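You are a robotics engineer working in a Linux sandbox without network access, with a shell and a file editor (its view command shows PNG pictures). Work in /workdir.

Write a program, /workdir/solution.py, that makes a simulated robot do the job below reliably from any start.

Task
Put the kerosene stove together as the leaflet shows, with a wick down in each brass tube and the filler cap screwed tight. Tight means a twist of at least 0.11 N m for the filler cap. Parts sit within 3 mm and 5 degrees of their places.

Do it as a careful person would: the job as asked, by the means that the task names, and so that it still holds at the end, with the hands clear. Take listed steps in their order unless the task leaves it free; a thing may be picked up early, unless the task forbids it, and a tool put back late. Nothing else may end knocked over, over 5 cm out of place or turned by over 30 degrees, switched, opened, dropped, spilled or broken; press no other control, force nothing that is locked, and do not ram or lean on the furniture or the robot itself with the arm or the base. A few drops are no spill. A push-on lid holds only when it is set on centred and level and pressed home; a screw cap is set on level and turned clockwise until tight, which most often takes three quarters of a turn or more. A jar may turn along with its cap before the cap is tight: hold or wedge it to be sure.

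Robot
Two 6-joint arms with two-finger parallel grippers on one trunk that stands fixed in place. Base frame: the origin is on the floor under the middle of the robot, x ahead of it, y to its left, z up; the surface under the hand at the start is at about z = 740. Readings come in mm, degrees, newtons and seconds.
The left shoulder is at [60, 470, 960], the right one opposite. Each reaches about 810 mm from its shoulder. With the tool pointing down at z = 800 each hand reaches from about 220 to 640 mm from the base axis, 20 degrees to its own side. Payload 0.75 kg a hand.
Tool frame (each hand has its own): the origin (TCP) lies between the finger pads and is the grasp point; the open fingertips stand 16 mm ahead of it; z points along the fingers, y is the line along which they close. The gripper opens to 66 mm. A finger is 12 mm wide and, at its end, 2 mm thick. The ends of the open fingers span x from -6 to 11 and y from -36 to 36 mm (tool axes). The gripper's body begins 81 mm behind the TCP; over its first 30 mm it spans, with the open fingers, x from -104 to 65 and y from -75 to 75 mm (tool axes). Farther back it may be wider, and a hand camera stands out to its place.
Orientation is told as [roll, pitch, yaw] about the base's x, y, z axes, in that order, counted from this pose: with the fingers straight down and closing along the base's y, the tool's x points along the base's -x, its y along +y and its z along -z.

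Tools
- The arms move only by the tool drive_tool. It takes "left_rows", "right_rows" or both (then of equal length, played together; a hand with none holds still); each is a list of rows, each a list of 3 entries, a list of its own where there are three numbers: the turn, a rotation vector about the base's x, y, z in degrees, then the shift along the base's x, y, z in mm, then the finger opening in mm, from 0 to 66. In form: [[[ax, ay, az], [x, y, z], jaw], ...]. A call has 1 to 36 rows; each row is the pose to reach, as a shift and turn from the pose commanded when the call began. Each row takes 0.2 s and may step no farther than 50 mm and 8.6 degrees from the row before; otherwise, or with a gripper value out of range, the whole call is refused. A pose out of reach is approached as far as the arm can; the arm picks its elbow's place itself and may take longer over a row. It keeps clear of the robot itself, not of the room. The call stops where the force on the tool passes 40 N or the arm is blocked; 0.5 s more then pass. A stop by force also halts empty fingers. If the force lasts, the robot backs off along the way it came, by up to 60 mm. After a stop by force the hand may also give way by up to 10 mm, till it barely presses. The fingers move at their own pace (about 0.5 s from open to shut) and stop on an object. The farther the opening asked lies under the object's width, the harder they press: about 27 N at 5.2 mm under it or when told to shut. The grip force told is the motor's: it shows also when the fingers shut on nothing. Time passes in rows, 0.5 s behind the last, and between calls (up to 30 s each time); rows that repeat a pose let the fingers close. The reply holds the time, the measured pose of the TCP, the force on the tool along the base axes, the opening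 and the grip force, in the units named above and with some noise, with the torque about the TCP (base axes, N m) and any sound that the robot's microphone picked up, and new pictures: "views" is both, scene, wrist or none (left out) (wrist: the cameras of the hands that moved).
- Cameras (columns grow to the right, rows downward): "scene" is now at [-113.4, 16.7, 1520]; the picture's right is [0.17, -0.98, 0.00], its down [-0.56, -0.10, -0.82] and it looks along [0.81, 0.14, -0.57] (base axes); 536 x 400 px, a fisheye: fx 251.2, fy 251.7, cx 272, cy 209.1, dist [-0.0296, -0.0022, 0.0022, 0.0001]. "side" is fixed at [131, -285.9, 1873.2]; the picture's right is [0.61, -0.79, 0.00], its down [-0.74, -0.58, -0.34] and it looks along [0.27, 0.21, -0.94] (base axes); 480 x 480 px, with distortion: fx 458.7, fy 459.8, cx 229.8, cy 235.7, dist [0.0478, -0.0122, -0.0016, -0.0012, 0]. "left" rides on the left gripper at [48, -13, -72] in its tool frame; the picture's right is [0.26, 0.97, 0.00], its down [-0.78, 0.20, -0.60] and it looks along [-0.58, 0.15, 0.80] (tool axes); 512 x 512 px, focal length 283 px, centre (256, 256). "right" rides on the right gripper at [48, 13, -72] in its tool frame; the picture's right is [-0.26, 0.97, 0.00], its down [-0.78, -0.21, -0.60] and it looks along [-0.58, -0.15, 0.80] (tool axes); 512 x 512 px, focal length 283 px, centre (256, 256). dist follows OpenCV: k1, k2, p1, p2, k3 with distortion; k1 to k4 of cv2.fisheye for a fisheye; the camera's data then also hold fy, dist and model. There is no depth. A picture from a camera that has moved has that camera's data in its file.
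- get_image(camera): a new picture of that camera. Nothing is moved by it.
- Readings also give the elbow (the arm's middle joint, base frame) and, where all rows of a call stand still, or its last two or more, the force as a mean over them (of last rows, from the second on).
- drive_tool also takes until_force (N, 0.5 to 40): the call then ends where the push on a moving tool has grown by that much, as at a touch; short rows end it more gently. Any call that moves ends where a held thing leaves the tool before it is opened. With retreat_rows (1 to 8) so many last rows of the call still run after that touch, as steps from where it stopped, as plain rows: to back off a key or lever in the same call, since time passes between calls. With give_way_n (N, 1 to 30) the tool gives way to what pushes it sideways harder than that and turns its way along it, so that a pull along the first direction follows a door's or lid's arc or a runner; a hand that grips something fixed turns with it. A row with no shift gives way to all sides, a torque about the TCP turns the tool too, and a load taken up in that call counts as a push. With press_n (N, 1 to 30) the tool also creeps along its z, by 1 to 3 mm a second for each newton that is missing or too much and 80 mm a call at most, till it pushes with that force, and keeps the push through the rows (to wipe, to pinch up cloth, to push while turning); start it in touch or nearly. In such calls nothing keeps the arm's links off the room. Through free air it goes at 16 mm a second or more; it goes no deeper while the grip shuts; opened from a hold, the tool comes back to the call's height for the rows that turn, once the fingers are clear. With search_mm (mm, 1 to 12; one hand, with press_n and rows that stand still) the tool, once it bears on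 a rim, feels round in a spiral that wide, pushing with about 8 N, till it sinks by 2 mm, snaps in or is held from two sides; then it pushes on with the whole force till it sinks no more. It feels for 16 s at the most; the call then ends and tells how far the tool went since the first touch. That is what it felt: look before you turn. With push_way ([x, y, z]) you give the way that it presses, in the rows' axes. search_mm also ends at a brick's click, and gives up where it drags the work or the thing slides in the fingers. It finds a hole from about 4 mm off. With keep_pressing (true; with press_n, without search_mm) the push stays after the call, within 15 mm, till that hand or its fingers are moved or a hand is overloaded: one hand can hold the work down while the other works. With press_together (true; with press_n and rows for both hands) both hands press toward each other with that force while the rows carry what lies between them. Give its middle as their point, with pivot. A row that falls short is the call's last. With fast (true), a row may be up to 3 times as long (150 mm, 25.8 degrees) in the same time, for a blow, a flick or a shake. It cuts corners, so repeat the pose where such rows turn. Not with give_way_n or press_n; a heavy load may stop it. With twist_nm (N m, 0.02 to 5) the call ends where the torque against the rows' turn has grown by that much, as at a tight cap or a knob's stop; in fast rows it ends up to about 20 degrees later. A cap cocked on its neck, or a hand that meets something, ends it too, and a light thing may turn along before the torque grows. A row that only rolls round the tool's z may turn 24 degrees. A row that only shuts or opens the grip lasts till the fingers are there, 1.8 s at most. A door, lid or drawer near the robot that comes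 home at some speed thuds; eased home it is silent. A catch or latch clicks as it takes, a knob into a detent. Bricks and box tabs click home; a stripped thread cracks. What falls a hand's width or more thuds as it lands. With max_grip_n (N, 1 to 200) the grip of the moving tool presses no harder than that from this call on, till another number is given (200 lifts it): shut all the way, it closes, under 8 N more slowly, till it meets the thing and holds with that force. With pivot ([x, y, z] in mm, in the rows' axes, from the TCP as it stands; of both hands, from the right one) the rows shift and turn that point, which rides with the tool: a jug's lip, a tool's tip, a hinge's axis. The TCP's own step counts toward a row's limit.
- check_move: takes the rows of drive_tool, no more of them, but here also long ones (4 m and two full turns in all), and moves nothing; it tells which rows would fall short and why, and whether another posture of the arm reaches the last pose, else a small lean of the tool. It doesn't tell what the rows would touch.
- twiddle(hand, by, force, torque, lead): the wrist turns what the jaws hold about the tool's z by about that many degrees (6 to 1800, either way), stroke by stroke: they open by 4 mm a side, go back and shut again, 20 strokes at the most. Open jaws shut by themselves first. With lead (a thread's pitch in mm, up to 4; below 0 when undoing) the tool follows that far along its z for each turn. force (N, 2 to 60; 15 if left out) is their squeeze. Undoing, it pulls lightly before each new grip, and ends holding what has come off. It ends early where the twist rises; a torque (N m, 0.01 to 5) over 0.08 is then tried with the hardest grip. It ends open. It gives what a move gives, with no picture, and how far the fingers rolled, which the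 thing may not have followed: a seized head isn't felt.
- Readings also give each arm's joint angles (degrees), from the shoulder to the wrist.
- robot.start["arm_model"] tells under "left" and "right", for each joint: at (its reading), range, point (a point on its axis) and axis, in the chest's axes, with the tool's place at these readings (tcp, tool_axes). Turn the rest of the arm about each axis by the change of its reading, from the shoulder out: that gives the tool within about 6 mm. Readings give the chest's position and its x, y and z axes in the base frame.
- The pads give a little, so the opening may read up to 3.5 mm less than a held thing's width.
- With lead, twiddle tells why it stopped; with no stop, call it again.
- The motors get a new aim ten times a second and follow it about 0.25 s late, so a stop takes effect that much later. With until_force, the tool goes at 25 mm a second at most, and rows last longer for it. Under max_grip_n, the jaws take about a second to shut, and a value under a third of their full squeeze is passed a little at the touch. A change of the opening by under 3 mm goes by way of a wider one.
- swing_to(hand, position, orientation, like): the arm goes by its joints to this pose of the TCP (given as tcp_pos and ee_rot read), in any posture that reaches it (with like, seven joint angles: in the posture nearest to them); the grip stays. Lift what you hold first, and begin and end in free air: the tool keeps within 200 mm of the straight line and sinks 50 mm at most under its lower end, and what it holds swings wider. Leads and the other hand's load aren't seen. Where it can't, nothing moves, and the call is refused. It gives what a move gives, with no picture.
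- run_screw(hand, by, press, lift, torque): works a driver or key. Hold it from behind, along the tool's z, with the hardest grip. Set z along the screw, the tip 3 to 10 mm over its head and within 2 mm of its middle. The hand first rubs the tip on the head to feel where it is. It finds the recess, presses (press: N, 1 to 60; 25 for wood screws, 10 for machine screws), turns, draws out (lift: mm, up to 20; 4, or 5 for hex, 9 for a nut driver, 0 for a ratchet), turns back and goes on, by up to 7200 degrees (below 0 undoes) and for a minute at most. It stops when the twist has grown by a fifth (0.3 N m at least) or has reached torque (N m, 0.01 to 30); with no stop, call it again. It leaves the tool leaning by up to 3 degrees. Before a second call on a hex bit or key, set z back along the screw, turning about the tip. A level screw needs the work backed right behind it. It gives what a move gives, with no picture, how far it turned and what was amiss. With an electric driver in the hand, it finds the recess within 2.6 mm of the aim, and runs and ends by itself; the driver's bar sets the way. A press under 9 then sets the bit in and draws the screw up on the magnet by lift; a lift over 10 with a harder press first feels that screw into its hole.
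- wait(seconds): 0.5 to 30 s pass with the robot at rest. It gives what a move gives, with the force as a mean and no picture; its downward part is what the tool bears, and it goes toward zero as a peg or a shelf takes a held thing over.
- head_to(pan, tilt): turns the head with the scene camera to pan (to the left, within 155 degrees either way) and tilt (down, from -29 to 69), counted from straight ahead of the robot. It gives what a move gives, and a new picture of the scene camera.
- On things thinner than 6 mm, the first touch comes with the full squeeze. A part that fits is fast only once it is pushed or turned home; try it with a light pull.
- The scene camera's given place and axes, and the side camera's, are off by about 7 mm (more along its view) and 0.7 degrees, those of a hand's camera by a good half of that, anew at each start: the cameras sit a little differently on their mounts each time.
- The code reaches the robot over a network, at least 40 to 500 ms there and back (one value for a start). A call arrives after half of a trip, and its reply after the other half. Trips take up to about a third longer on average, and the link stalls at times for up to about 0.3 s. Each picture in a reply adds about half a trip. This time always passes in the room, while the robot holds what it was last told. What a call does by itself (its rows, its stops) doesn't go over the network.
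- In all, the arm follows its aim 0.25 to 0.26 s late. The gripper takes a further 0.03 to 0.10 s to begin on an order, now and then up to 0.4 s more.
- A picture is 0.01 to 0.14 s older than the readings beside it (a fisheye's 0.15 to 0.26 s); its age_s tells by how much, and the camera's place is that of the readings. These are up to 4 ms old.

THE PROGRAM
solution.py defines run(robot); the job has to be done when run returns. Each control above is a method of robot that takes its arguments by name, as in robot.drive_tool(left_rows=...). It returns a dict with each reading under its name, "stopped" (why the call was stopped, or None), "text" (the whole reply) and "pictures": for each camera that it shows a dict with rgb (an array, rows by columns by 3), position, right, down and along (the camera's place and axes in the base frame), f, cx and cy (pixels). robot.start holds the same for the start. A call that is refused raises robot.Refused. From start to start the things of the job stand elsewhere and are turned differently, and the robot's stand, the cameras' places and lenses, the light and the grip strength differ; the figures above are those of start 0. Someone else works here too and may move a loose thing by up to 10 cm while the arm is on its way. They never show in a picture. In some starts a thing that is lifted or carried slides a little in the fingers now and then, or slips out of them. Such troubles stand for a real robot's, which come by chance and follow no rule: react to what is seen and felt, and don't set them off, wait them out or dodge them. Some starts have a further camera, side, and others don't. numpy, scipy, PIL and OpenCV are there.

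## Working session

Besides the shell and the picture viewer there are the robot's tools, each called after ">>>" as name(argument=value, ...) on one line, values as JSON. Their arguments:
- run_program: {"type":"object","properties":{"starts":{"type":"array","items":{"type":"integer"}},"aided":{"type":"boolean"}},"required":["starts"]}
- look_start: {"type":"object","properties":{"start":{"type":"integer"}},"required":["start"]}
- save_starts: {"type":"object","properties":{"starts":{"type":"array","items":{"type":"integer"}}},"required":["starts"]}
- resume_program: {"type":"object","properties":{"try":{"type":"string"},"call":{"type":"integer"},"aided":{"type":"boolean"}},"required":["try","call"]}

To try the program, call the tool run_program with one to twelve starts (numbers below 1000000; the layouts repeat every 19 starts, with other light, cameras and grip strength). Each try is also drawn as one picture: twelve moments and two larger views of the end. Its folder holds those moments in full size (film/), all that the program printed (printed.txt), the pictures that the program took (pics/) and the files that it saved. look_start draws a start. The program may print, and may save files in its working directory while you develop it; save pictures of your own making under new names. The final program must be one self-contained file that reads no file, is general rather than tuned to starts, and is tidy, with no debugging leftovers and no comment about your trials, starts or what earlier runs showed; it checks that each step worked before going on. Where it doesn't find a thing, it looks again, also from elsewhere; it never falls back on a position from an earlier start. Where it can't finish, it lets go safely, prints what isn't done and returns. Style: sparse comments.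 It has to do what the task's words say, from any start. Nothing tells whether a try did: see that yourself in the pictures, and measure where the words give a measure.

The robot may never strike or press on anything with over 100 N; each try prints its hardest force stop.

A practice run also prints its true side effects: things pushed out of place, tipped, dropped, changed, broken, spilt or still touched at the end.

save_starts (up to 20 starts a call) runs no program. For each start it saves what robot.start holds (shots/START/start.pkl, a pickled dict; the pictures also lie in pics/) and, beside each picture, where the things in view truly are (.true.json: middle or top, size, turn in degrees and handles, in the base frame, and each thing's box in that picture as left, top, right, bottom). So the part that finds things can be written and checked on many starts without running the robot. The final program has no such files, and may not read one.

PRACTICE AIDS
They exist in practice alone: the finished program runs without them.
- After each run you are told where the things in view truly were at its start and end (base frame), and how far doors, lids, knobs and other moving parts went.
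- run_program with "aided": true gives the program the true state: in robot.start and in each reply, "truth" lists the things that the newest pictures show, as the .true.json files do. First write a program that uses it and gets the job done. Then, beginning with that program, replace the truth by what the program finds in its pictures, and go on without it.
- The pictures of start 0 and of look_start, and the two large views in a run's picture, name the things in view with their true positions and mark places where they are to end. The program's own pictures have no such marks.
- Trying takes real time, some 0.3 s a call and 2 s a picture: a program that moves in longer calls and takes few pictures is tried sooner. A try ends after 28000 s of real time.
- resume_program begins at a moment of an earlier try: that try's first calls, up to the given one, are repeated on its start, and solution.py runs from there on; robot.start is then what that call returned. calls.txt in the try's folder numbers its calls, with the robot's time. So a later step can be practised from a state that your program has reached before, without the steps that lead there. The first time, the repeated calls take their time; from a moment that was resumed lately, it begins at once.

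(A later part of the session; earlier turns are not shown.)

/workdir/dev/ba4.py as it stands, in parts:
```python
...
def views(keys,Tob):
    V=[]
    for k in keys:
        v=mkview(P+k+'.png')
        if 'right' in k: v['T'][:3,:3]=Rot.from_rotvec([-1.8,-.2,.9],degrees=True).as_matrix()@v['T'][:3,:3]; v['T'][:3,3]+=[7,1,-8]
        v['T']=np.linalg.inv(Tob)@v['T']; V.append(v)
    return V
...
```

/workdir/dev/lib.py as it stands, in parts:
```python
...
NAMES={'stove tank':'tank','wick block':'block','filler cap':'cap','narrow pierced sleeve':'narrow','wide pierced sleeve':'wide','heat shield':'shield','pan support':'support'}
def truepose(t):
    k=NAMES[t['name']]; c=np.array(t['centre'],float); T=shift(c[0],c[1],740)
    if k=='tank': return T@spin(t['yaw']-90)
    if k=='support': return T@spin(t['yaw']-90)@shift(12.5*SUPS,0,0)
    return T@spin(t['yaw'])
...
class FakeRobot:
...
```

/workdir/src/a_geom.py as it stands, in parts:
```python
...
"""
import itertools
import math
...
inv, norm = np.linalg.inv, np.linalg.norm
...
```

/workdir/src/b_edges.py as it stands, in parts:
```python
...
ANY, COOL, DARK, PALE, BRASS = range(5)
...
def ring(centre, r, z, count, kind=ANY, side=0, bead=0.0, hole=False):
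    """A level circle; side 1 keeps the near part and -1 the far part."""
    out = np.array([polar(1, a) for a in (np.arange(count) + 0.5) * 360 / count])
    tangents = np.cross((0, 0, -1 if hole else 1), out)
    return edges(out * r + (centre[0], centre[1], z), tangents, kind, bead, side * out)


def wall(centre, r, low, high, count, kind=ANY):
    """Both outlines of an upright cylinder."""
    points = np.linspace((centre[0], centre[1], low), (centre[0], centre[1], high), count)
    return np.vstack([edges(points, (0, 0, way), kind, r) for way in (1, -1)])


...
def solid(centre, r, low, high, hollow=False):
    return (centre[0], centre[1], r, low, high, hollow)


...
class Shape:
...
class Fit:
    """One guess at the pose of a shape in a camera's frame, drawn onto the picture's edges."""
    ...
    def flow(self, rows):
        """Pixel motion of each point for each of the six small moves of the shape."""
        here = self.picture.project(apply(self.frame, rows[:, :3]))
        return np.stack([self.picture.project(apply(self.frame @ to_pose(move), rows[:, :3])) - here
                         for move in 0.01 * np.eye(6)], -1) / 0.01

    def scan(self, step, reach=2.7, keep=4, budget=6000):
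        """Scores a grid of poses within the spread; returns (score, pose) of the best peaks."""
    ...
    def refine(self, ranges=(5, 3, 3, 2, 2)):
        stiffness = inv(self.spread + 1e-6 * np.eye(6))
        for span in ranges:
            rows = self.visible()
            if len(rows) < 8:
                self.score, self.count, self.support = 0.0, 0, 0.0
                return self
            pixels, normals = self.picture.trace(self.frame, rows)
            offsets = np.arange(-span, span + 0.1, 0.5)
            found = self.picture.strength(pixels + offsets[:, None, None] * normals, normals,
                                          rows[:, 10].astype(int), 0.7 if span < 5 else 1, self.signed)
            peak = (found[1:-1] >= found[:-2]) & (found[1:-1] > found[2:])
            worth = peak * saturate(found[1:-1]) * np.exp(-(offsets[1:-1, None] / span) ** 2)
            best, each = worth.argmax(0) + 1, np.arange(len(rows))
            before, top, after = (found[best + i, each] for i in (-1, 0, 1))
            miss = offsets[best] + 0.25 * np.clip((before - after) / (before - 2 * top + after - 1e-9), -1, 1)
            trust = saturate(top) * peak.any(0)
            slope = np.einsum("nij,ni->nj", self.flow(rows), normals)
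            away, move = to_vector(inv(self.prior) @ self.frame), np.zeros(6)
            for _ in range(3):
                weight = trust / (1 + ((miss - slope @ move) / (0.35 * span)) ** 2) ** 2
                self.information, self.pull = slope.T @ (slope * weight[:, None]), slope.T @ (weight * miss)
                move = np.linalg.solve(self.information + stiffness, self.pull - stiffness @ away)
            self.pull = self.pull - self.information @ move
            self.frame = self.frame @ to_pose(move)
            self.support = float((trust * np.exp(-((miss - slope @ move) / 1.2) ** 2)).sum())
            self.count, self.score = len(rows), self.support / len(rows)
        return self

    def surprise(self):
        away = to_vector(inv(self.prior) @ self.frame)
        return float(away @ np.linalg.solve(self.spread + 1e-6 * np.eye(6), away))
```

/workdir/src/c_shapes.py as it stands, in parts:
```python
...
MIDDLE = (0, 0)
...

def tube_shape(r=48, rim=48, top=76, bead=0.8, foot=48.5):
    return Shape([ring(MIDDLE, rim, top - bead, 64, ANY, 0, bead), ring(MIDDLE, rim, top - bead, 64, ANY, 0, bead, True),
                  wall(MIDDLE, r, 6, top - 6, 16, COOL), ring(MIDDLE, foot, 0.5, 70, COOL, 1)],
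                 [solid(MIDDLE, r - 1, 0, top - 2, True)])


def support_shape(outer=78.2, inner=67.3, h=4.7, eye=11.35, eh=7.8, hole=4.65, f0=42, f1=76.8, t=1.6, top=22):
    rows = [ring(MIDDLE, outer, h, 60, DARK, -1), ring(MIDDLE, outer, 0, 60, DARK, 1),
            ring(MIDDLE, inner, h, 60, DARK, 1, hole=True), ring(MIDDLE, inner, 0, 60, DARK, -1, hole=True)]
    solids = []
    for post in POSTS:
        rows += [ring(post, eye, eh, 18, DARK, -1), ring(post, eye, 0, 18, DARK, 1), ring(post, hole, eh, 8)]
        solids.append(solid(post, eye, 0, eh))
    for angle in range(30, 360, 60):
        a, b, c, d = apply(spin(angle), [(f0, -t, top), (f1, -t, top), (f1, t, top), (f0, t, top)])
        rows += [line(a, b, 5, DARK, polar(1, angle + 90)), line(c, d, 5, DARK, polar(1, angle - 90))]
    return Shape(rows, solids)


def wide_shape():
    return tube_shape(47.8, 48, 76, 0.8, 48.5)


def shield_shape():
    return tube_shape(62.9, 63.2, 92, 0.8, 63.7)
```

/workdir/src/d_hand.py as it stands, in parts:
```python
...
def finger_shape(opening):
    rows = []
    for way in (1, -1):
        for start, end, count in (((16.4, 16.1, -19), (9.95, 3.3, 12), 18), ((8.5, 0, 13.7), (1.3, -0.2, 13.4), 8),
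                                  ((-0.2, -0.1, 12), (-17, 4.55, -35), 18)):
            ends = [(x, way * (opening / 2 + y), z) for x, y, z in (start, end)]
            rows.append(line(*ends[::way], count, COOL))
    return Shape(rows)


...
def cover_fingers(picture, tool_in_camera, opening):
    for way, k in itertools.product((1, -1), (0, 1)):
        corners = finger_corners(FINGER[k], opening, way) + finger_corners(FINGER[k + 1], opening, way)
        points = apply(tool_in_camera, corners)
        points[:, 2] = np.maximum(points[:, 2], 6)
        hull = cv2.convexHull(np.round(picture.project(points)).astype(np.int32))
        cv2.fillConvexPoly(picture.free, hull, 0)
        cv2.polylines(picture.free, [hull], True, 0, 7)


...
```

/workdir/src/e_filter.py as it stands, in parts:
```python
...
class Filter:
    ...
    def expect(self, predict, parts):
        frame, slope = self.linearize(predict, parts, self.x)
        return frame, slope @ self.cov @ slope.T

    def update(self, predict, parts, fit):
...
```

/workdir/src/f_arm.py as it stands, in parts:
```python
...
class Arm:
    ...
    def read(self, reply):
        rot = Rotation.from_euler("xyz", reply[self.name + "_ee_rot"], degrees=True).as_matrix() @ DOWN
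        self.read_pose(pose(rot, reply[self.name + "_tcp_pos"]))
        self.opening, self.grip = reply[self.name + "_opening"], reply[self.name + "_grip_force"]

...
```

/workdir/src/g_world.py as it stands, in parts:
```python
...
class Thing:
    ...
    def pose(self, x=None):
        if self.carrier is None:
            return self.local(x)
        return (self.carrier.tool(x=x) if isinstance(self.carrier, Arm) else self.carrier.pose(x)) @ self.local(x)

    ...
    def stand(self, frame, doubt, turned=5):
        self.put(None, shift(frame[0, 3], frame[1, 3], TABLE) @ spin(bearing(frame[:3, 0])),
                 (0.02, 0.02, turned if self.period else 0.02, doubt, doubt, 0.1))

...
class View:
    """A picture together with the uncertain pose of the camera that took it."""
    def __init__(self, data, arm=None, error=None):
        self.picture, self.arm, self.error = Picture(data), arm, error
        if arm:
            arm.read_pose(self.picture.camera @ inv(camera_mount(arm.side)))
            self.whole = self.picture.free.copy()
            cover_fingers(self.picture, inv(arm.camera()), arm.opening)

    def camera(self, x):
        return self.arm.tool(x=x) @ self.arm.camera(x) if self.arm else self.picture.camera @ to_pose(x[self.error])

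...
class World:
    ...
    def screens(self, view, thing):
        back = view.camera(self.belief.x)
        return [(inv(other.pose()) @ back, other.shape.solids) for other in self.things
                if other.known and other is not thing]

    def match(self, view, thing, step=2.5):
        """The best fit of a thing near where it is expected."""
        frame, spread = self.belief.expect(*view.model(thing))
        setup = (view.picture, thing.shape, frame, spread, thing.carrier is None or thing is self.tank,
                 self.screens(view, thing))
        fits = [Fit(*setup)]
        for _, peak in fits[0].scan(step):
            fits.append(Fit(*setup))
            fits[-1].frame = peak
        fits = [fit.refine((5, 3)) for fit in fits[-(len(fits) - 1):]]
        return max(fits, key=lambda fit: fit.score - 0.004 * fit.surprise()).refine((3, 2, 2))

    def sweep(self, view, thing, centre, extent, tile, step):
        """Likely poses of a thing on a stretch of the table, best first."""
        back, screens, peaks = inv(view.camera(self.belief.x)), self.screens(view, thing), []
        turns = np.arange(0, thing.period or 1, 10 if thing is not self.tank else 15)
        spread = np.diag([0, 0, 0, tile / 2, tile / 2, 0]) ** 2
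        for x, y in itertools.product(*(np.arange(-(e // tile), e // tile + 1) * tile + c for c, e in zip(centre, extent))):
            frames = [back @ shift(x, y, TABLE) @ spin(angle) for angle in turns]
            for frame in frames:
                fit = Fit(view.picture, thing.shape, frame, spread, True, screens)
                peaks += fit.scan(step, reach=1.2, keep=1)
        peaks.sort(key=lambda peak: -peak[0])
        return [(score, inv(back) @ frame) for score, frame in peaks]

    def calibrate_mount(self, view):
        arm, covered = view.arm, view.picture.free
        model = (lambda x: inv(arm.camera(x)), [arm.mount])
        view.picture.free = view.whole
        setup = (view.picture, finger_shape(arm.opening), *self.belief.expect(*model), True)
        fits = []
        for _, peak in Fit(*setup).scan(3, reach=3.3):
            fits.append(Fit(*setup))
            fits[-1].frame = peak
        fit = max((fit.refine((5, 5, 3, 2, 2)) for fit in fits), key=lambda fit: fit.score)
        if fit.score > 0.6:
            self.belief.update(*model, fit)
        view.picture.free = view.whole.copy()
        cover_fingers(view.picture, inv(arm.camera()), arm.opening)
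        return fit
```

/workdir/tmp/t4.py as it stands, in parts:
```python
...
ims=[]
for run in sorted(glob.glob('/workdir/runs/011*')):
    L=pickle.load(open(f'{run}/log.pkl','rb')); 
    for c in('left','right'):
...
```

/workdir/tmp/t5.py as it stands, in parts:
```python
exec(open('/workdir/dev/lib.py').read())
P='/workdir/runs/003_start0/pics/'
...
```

View /workdir/tmp/m.png

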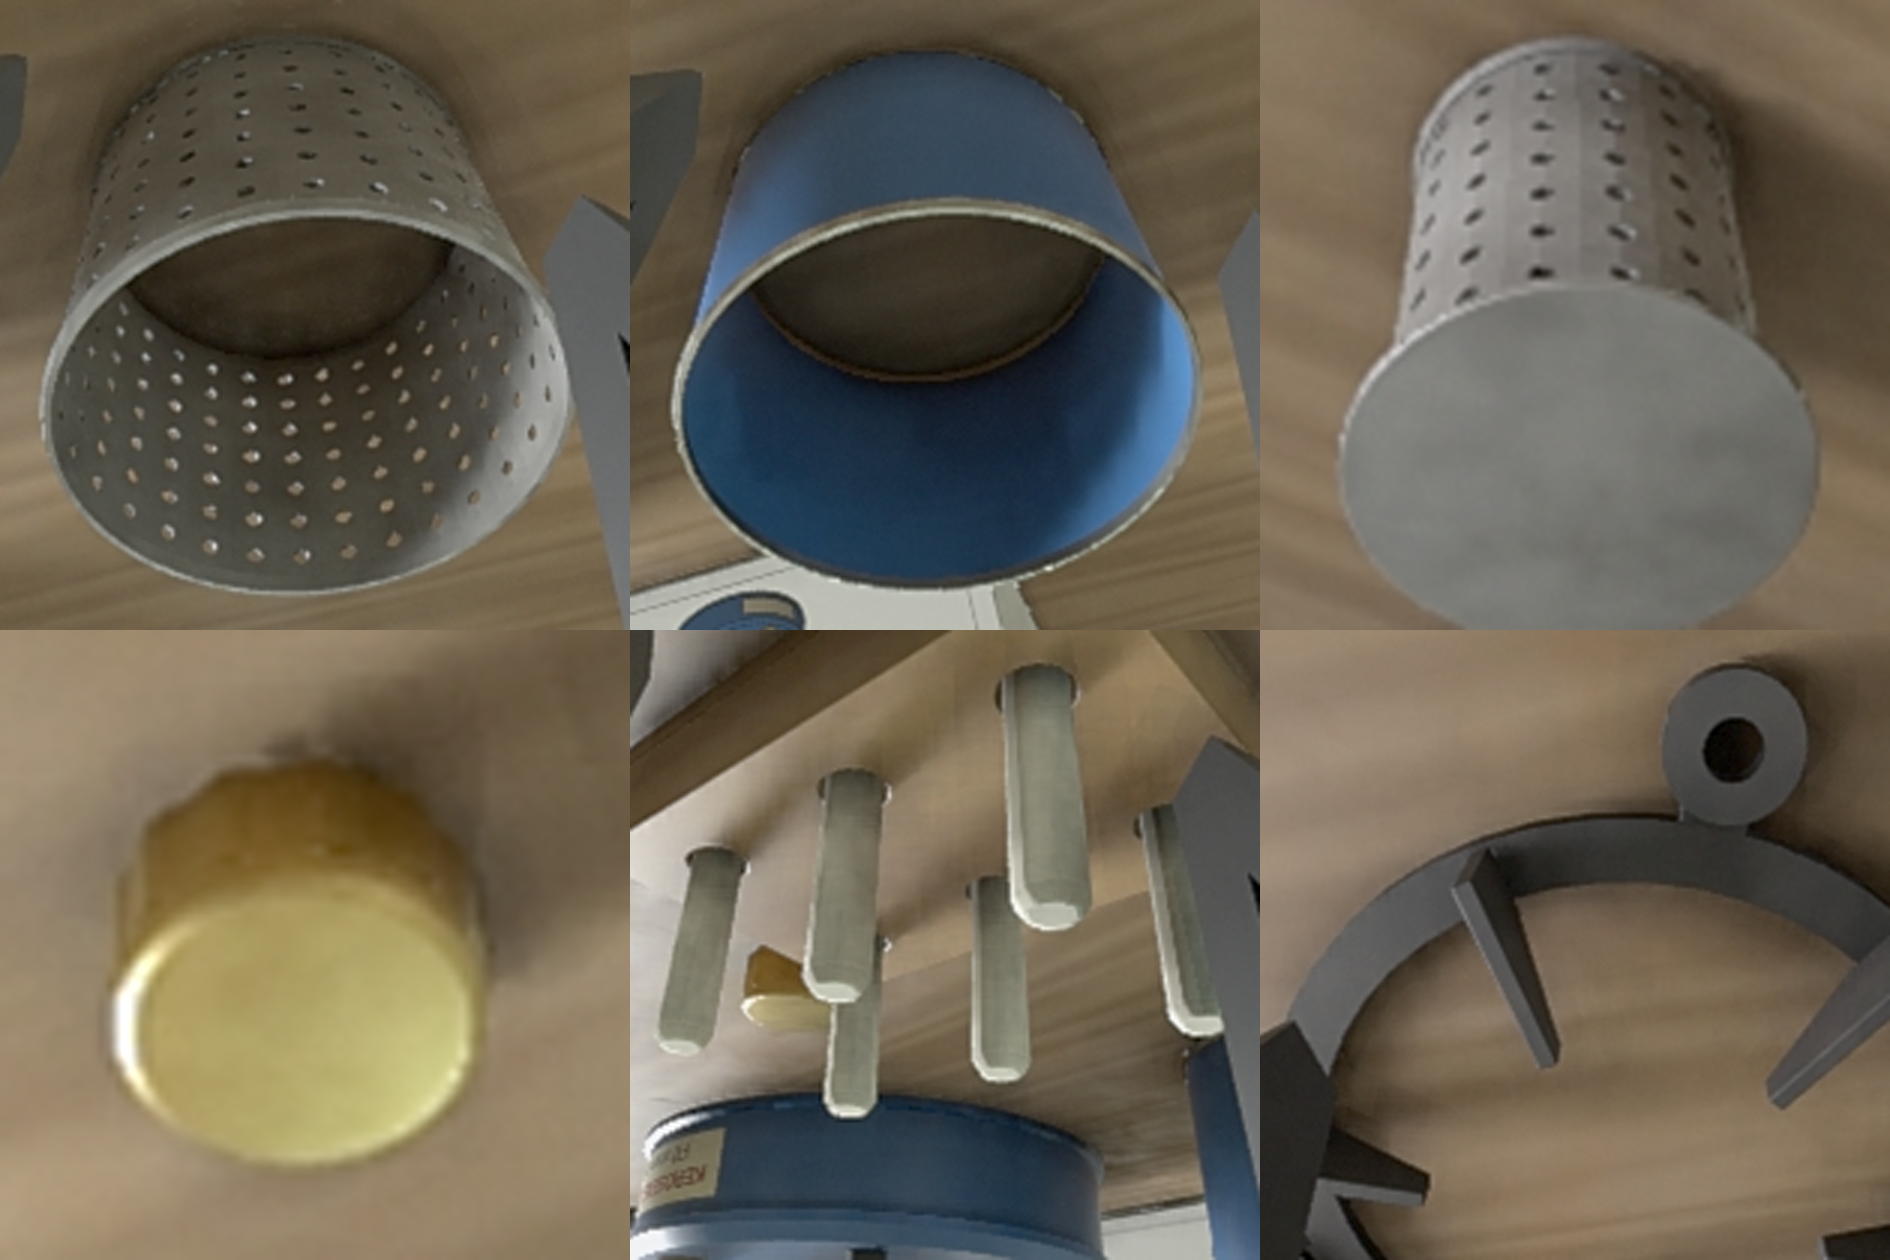

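```bash
cd /workdir; python3 - <<'E'
s=open('src/c_shapes.py').read()
a=s.index('def tube_shape'); b=s.index('def support_shape')
s=s[:a]+'''def tube_shape(r, outer, inner, top, foot, low, band=0):
    rows = [ring(MIDDLE, outer, top, 72, ANY, -1), ring(MIDDLE, inner, top, 72, ANY, 1),
            wall(MIDDLE, r, 6, top - 6, 16, COOL), ring(MIDDLE, foot, low, 72, COOL, 1),
            ring(MIDDLE, inner, low, 48, COOL, -1, hole=True)]
    if band:
        rows += [ring(MIDDLE, inner, top - band, 48, COOL, -1), ring(MIDDLE, outer, top - band, 48, COOL, 1, hole=True)]
    return Shape(rows, [solid(MIDDLE, inner + 0.2, 0, top - 1, True)])


'''+s[b:]
s=s.replace('''def wide_shape():
    return tube_shape(47.8, 48, 76, 0.8, 48.5)''','''def wide_shape(r=47.8, outer=48.7, inner=46.7, top=76, foot=48.5, low=0.5):
    return tube_shape(r, outer, inner, top, foot, low)''')
s=s.replace('''def shield_shape():
    return tube_shape(62.9, 63.2, 92, 0.8, 63.7)''','''def shield_shape(r=62.9, outer=63.8, inner=61.7, top=92, foot=63, low=3, band=3):
    return tube_shape(r, outer, inner, top, foot, low, band)''')
open('src/c_shapes.py','w').write(s)
s=open('src/d_hand.py').read()
s=s.replace("count, COOL))","count, DARK))").replace("itertools.product((1, -1), (0, 1)):","itertools.product((1, -1), range(3)):")
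open('src/d_hand.py','w').write(s)
s=open('src/g_world.py').read()
a=s.index('    def calibrate_mount')
s=s[:a]+'''    def calibrate_mount(self, views):
        """Finds how the camera sits on the hand from the open fingers, which stay sharp in a mean picture."""
        arm, picture = views[0].arm, views[0].picture
        picture.log, picture.slopes = np.mean([view.picture.log for view in views], 0), {}
        picture.free[4:-4, 4:-4] = 1
        model = (lambda x: inv(arm.camera(x)), [arm.mount])
        fit = best_fit(Fit(picture, finger_shape(arm.opening), *self.belief.expect(*model), True), reach=3.6)
        if fit.score > 0.45:
            self.belief.update(*model, fit)
        return fit


'''
a=s.index("        setup = (view.picture, thing.shape"); b=s.index("    def sweep")
s=s[:a]+'''        signed = thing.carrier is None or thing is self.tank
        return best_fit(Fit(view.picture, thing.shape, frame, spread, signed, self.screens(view, thing)))

'''+s[b:]
s=s.replace("def match(self, view, thing, step=2.5)","def match(self, view, thing)").replace("            self.whole = self.picture.free.copy()\n","")
open('src/g_world.py','w').write(s)
s=open('src/b_edges.py').read()
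s=s.rstrip()+'''


def best_fit(guess, reach=2.7):
    fits = []
    for _, peak in guess.scan(2.5, reach):
        fits.append(copy.copy(guess))
        fits[-1].frame = peak
        fits[-1].refine((5, 3))
    return max(fits, key=lambda fit: fit.score - 0.004 * fit.surprise(), default=guess).refine((3, 2, 2))


'''
s=s.replace("            slope = np.einsum(\"nij,ni->nj\", self.flow(rows), normals)\n            away","            slope = np.einsum(\"nij,ni->nj\", self.flow(rows), normals)\n            away")
open('src/b_edges.py','w').write(s)
s=open('src/a_geom.py').read().replace("import itertools","import copy\nimport itertools"); open('src/a_geom.py','w').write(s)
E
cat > tmp/t3.py <<'E'
exec(open('/workdir/dev/lib.py').read())
ims=[];ALL=[]
for run in sorted(glob.glob('/workdir/runs/011*'))+['/workdir/runs/008_start1']:
    L=pickle.load(open(f'{run}/log.pkl','rb')); W=World(FakeRobot(int(run.split('start')[1]))); A={a.name:a for a in W.arms}
    cur={}
    def settruth(tr):
        for t in tr:
            if t['name'] in NAMES:
                k=NAMES[t['name']]
                if k not in cur or norm(np.subtract(cur[k],t['centre']))>3: cur[k]=t['centre']; getattr(W,k).stand(truepose(t),.5 if k!='support' else 1,.5)
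    for c in A:
        f=W.calibrate_mount([View(p,A[c]) for tag,cc,p,op,tr in L if cc==c and tag=='tank'][:3]); print(run[-7:],c,'mount',round(f.score,2),W.belief.x[A[c].mount])
    o=''
    for tag,c,p,op,tr in L:
        settruth(tr)
        if c=='scene': continue
        v=View(p,A[c]); seen=[]
        for k in sorted(cur,key=lambda k:k!=tag):
            th=getattr(W,k); f=W.match(v,th)
            if f.count>30:
                o+='%s %.2f/%.0f, '%(k[:3].upper() if k==tag else k[:3],f.score,f.surprise())
                if f.score>.35 and f.surprise()<25: W.belief.update(*v.model(th),f); seen.append((k,th.pose(),cur[k],W.screens(v,th),f.frame,f.score))
        o+='| '; ALL.append((run,c,tag,p,v.picture.free,v.camera(W.belief.x),seen,A[c].camera()))
    print(o)
pickle.dump(ALL,open('/workdir/tmp/t3.pkl','wb'))
E
time python3 tmp/t3.py
```

```text
start10 right mount 0.81 [ 0.19 -0.38  0.36 -0.35  0.71 -0.54]
start10 left mount 0.8 [-0.15  0.21 -0.18 -2.27  3.73 -8.65]
TAN 0.63/9, shi 0.49/15, cap 0.52/0, blo 0.94/3, | TAN 0.75/23, shi 0.46/2, | TAN 0.69/6, shi 0.78/1, sup 0.53/1, | TAN 0.78/7, sup 0.46/3, | BLO 0.76/4, tan 0.62/1, sup 0.51/0, cap 0.41/1, | CAP 0.53/2, tan 0.69/4, shi 0.54/4, blo 0.49/3, | WID 0.64/6, | SHI 0.72/21, | wid 0.71/6, shi 0.61/3, cap 0.26/0, blo 0.82/6, | TAN 0.66/1, shi 0.56/1, sup 0.44/1, cap 0.40/0, blo 0.84/21, | TAN 0.70/1, shi 0.49/1, cap 0.54/0, blo 0.87/1, | TAN 0.72/2, shi 0.68/1, sup 0.55/1, | TAN 0.73/2, shi 0.50/2, | NAR 0.63/2, tan 0.57/3, shi 0.48/1, sup 0.43/2, | SUP 0.58/3, tan 0.47/2, | tan 0.66/1, nar 0.63/1, sup 0.54/2, cap 0.49/0, | 
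start13 right mount 0.82 [-0.02 -0.1  -0.48 -3.69  0.31  4.54]
start13 left mount 0.89 [ 0.18 -0.03  0.12  2.92 -3.56 -1.95]
TAN 0.66/2, nar 0.42/2, shi 0.58/12, sup 0.59/2, cap 0.40/0, blo 0.88/3, | TAN 0.72/4, shi 0.51/3, sup 0.56/0, | TAN 0.69/3, sup 0.55/2, cap 0.55/0, | TAN 0.81/2, sup 0.55/1, | BLO 0.86/1, wid 0.67/1, shi 0.49/4, | WID 0.60/9, blo 0.74/0, | SHI 0.68/6, tan 0.62/1, | tan 0.53/2, wid 0.71/0, shi 0.60/3, cap 0.53/1, blo 0.77/1, | TAN 0.52/4, shi 0.45/1, sup 0.35/11, blo 0.08/0, | TAN 0.60/6, wid 0.60/1, shi 0.28/1, blo 0.62/4, | TAN 0.59/3, shi 0.61/5, sup 0.45/5, | TAN 0.67/0, shi 0.39/3, | CAP 0.38/1, tan 0.44/5, shi 0.36/1, blo 0.69/2, | NAR 0.65/4, tan 0.51/2, shi 0.42/0, sup 0.50/4, cap 0.27/0, | SUP 0.52/2, | tan 0.56/1, nar 0.61/3, sup 0.54/1, cap 0.34/0, | 
start16 right mount 0.84 [-0.08  0.11  0.11  2.87  2.99 -0.64]
start16 left mount 0.89 [-0.29  0.07 -0.39  2.08  2.   -6.35]
TAN 0.77/6, nar 0.40/2, wid 0.73/3, shi 0.68/3, sup 0.59/1, cap 0.50/1, blo 0.94/2, | TAN 0.80/4, shi 0.63/4, sup 0.48/1, cap 0.59/0, | TAN 0.79/4, nar 0.48/0, sup 0.56/0, | TAN 0.78/2, sup 0.55/2, | BLO 0.88/12, tan 0.72/3, nar 0.29/0, sup 0.48/0, | CAP 0.55/1, tan 0.78/8, | WID 0.59/7, shi 0.60/11, cap 0.25/0, | SHI 0.76/7, | wid 0.75/4, shi 0.72/1, blo 0.89/16, | TAN 0.44/1, wid 0.68/9, shi 0.48/2, cap 0.36/0, | TAN 0.69/4, wid 0.68/6, shi 0.50/0, cap 0.50/0, blo 0.85/7, | TAN 0.75/8, shi 0.72/3, sup 0.43/1, | TAN 0.72/2, wid 0.75/1, shi 0.55/1, | NAR 0.60/2, tan 0.64/7, shi 0.55/2, cap 0.51/0, | SUP 0.59/5, | tan 0.71/8, nar 0.80/1, sup 0.58/1, cap 0.58/0, blo 0.87/0, | 
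_start2 right mount 0.63 [-0.05  0.26  0.32  5.18 -3.58  0.22]
_start2 left mount 0.91 [ 0.11  0.24  0.02  3.56  0.32 -0.21]
TAN 0.40/1, shi 0.10/0, sup 0.38/7, | TAN 0.72/70, sup 0.42/5, | TAN 0.70/45, sup 0.39/3, | TAN 0.55/21, sup 0.22/3, | BLO 0.79/19, tan 0.48/7, shi 0.54/9, | CAP 0.44/3, wid 0.68/6, shi 0.50/2, blo 0.48/0, | NAR 0.71/2, tan 0.52/4, sup 0.33/1, | WID 0.60/7, | SHI 0.81/1, tan 0.50/1, | tan 0.51/1, nar 0.69/1, wid 0.68/6, shi 0.64/4, cap 0.31/0, blo 0.87/3, | TAN 0.69/1, nar 0.21/1, sup 0.42/6, blo 0.82/24, | TAN 0.72/7, nar 0.55/2, shi 0.61/5, blo 0.81/5, | TAN 0.77/2, sup 0.58/2, | TAN 0.73/1, shi 0.59/0, | SUP 0.57/3, tan 0.57/3, | tan 0.70/1, sup 0.53/1, | 
_start4 right mount 0.9 [  0.15  -0.12   0.02   0.73  -5.29 -12.3 ]
_start4 left mount 0.91 [ 0.07 -0.1  -0.23 -0.83  1.3  -2.68]
TAN 0.66/2, nar 0.44/1, shi 0.56/11, sup 0.68/0, cap 0.60/0, | TAN 0.73/2, shi 0.65/4, | TAN 0.71/3, sup 0.51/1, cap 0.56/0, | TAN 0.79/2, sup 0.44/0, | BLO 0.84/1, tan 0.61/1, shi 0.50/1, | WID 0.53/12, | SHI 0.81/2, tan 0.55/1, | tan 0.66/2, wid 0.60/1, shi 0.63/11, blo 0.86/6, | TAN 0.74/0, sup 0.48/8, blo 0.84/10, | TAN 0.78/1, wid 0.74/1, shi 0.46/0, blo 0.83/1, | TAN 0.79/1, sup 0.65/2, | TAN 0.76/1, wid 0.78/0, shi 0.45/0, | CAP 0.57/0, tan 0.71/5, wid 0.67/0, shi 0.66/1, | NAR 0.71/2, tan 0.72/5, sup 0.55/1, cap 0.40/0, | SUP 0.63/4, | tan 0.67/2, nar 0.58/2, sup 0.60/0, cap 0.55/0, | 
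_start7 right mount 0.77 [ 0.14 -0.46  0.23 -0.46 -2.4  -9.21]
_start7 left mount 0.8 [ 0.09 -0.15  0.05 -1.18  3.44 -0.61]
TAN 0.62/2, wid 0.66/2, shi 0.65/11, sup 0.61/1, cap 0.52/1, blo 0.87/3, | TAN 0.66/2, wid 0.52/1, shi 0.61/2, sup 0.47/0, | TAN 0.65/2, sup 0.50/0, | TAN 0.76/2, sup 0.51/1, | BLO 0.80/1, wid 0.52/3, shi 0.40/1, | NAR 0.78/2, tan 0.62/0, sup 0.48/2, cap 0.44/0, | WID 0.61/12, shi 0.36/7, | SHI 0.67/4, tan 0.51/4, wid 0.53/3, | tan 0.58/1, nar 0.67/0, wid 0.57/3, shi 0.61/0, blo 0.81/0, | TAN 0.61/2, nar 0.58/4, shi 0.22/0, sup 0.29/7, blo 0.82/1, | TAN 0.68/4, nar 0.53/0, wid 0.49/1, shi 0.40/0, blo 0.75/1, | TAN 0.72/2, shi 0.45/11, sup 0.48/2, | TAN 0.72/2, wid 0.50/0, shi 0.42/0, | CAP 0.35/5, tan 0.58/4, shi 0.40/0, sup 0.53/3, | SUP 0.54/7, | tan 0.59/0, nar 0.70/2, sup 0.52/2, cap 0.41/0, | 
_start1 right mount 0.82 [ 0.11  0.09 -0.09 -1.39 -1.1   1.24]
_start1 left mount 0.92 [-0.17 -0.15 -0.14 -2.03  1.17  2.39]
TAN 0.77/2, nar 0.49/1, shi 0.54/5, sup 0.66/0, | TAN 0.77/5, shi 0.68/2, sup 0.69/1, | TAN 0.79/3, nar 0.54/2, sup 0.53/1, | TAN 0.81/2, sup 0.56/2, | BLO 0.90/2, tan 0.73/13, shi 0.48/2, | CAP 0.51/1, tan 0.72/3, shi 0.69/3, sup 0.48/0, | WID 0.51/9, | SHI 0.63/14, tan 0.65/0, | TAN 0.74/3, shi 0.65/1, sup 0.48/0, blo 0.88/0, | TAN 0.72/2, wid 0.56/0, shi 0.51/0, blo 0.85/3, | TAN 0.74/2, shi 0.70/7, sup 0.62/2, | TAN 0.85/1, wid 0.67/0, shi 0.58/7, | NAR 0.64/3, tan 0.74/15, wid 0.40/1, shi 0.54/1, cap 0.51/0, blo 0.74/4, | SUP 0.64/3, | 
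real	0m56.075s
user	0m55.512s
sys	0m1.072s
```

```bash
cd /workdir; ls; ls src dev tmp runs; wc -l src/*; cat src/a_geom.py
```

```text
dev
pics
runs
shots
solution.py
src
start0
tmp
dev:
ba0.py
ba1.py
ba2.py
ba3.py
ba4.py
ba5.py
ba6.py
collect.py
explore_base.py
fing.py
fing2.py
fing3.py
fr.py
hough.py
hyst.py
kin.py
kin0.py
lay.py
lib.py
mk.py
mont.py
util.py

runs:
002_start16
003_start0
004_start0
005_start0
006_start0
008_start1
009_start1
010_start0
010_start1
011_start10
011_start13
011_start16
011_start2
011_start4
011_start7

src:
a_geom.py
b_edges.py
c_shapes.py
d_hand.py
e_filter.py
f_arm.py
g_world.py

tmp:
ba0.pkl
ba1.pkl
ba2.pkl
fing0.pkl
fing2.pkl
leaf.png
m.png
m1.png
m_left.png
m_right.png
t1.py
t2.py
t3.pkl
t3.py
t4.py
t5.py
  131 src/a_geom.py
  227 src/b_edges.py
   86 src/c_shapes.py
   63 src/d_hand.py
   51 src/e_filter.py
  134 src/f_arm.py
  111 src/g_world.py
  803 total
"""Assembles the kerosene stove: filler cap, six wicks, two sleeves, heat shield, pan support.

Units are mm and degrees. Edge models of the parts are fitted to the pictures, and one Kalman
filter turns the fits into the places of the parts and the errors of arms and cameras.
"""
import copy
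import itertools
import math

import cv2
import numpy as np
from scipy.spatial.transform import Rotation

inv, norm = np.linalg.inv, np.linalg.norm


# ---------------------------------------------------------------- poses

def turn(axis, angle):
    c, s = math.cos(math.radians(angle)), math.sin(math.radians(angle))
    i, j = (axis + 1) % 3, (axis + 2) % 3
    rot = np.eye(3)
    rot[i, i], rot[i, j], rot[j, i], rot[j, j] = c, -s, s, c
    return rot


def pose(rot=None, place=(0, 0, 0)):
    result = np.eye(4)
    if rot is not None:
        result[:3, :3] = rot
    result[:3, 3] = place
    return result


def shift(x=0.0, y=0.0, z=0.0):
    return pose(None, (x, y, z))


def spin(angle):
    return pose(turn(2, angle))


def to_pose(vector):
    return pose(cv2.Rodrigues(np.radians(np.array(vector[:3], float)))[0], vector[3:])


def to_vector(frame):
    return np.r_[Rotation.from_matrix(frame[:3, :3]).as_rotvec(degrees=True), frame[:3, 3]]


def apply(frame, points):
    return np.asarray(points) @ frame[:3, :3].T + frame[:3, 3]


def unit(vectors):
    return vectors / (norm(vectors, axis=-1, keepdims=True) + 1e-12)


def polar(radius, angle, z=0.0):
    return np.array([radius * math.cos(math.radians(angle)), radius * math.sin(math.radians(angle)), z])


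def bearing(vector):
    return math.degrees(math.atan2(vector[1], vector[0]))


def wrap(angle, period=360.0):
    return (angle + period / 2) % period - period / 2


def lean(frame):
    return math.degrees(math.acos(np.clip(frame[2, 2], -1, 1)))


DOWN = np.diag([-1.0, 1.0, -1.0])


def pointing(place, yaw, tilt):
    """Tool pose with the fingers down, leaning by tilt toward the direction yaw."""
    return pose(turn(2, yaw) @ turn(1, -tilt) @ DOWN, place)


# ---------------------------------------------------------------- arm kinematics

AXES = (2, 1, 1, 0, 1, 0)
UPPER_ARM, FOREARM, HAND = np.array([59.55, 0, 300]), 300.0, 199.7
LINKS = np.array([(0, 0, 0), (0, 0, 0), UPPER_ARM, (FOREARM, 0, 0), (0, 0, 0), (0, 0, 0)])
FLANGE = np.array([[0, 0, 1], [0, 1, 0], [-1, 0, 0.0]])
LOW, HIGH = np.array([-150, -60, 14, -110, 12, -168]), np.array([150, 66, 160, 110, 121, 168])
REACH = 594.0


def chain(shoulder, q):
    """Tool pose, joint places and joint axes."""
    rot, place, places, axes = np.eye(3), shoulder, [], []
    for axis, link, angle in zip(AXES, LINKS, q - np.array([0, 0, 90, 0, 0, 0])):
        place = place + rot @ link
        rot = rot @ turn(axis, angle)
        places.append(place)
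        axes.append(rot[:, axis])
    return pose(rot @ FLANGE, place + HAND * rot[:, 0]), np.array(places), np.array(axes)


def solve(shoulder, tool):
    """Joint angles for a tool pose, elbow up; the wrist is drawn in where it is too far."""
    wrist = tool[:3, 3] - HAND * tool[:3, 2] - shoulder
    upper = norm(UPPER_ARM)
    span = np.clip(norm(wrist), 50, upper + FOREARM - 0.5)
    rise = math.degrees(math.atan2(wrist[2], math.hypot(wrist[0], wrist[1])))
    at_shoulder = math.degrees(math.acos((span ** 2 + upper ** 2 - FOREARM ** 2) / (2 * span * upper)))
    at_wrist = math.degrees(math.acos((span ** 2 + FOREARM ** 2 - upper ** 2) / (2 * span * FOREARM)))
    q0 = bearing(wrist)
    q1 = bearing(UPPER_ARM[::2]) - rise - at_shoulder
    q2 = at_wrist - rise - q1 + 90
    rest = (turn(2, q0) @ turn(1, q1 + q2 - 90)).T @ tool[:3, :3] @ FLANGE.T
    return np.array([q0, q1, q2, bearing((-rest[2, 0], rest[1, 0])),
                     math.degrees(math.acos(np.clip(rest[0, 0], -1, 1))), bearing((rest[0, 2], rest[0, 1]))])


def gravity_load(q):
    """Torque of the arm's own weight on each joint, in N m."""
    tool, places, axes = chain(np.zeros(3), q)
    masses = ((places[2] / 2, 0.8, 2), ((places[2] + places[3]) / 2, 0.8, 3),
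              (apply(tool, (-10, 0, -125)), 0.9, 6))
    load = np.zeros(6)
    for centre, mass, joints in masses:
        arm = centre - places[:joints]
        load[:joints] += 0.00981 * mass * (arm[:, 0] * axes[:joints, 1] - arm[:, 1] * axes[:joints, 0])
    return load
```

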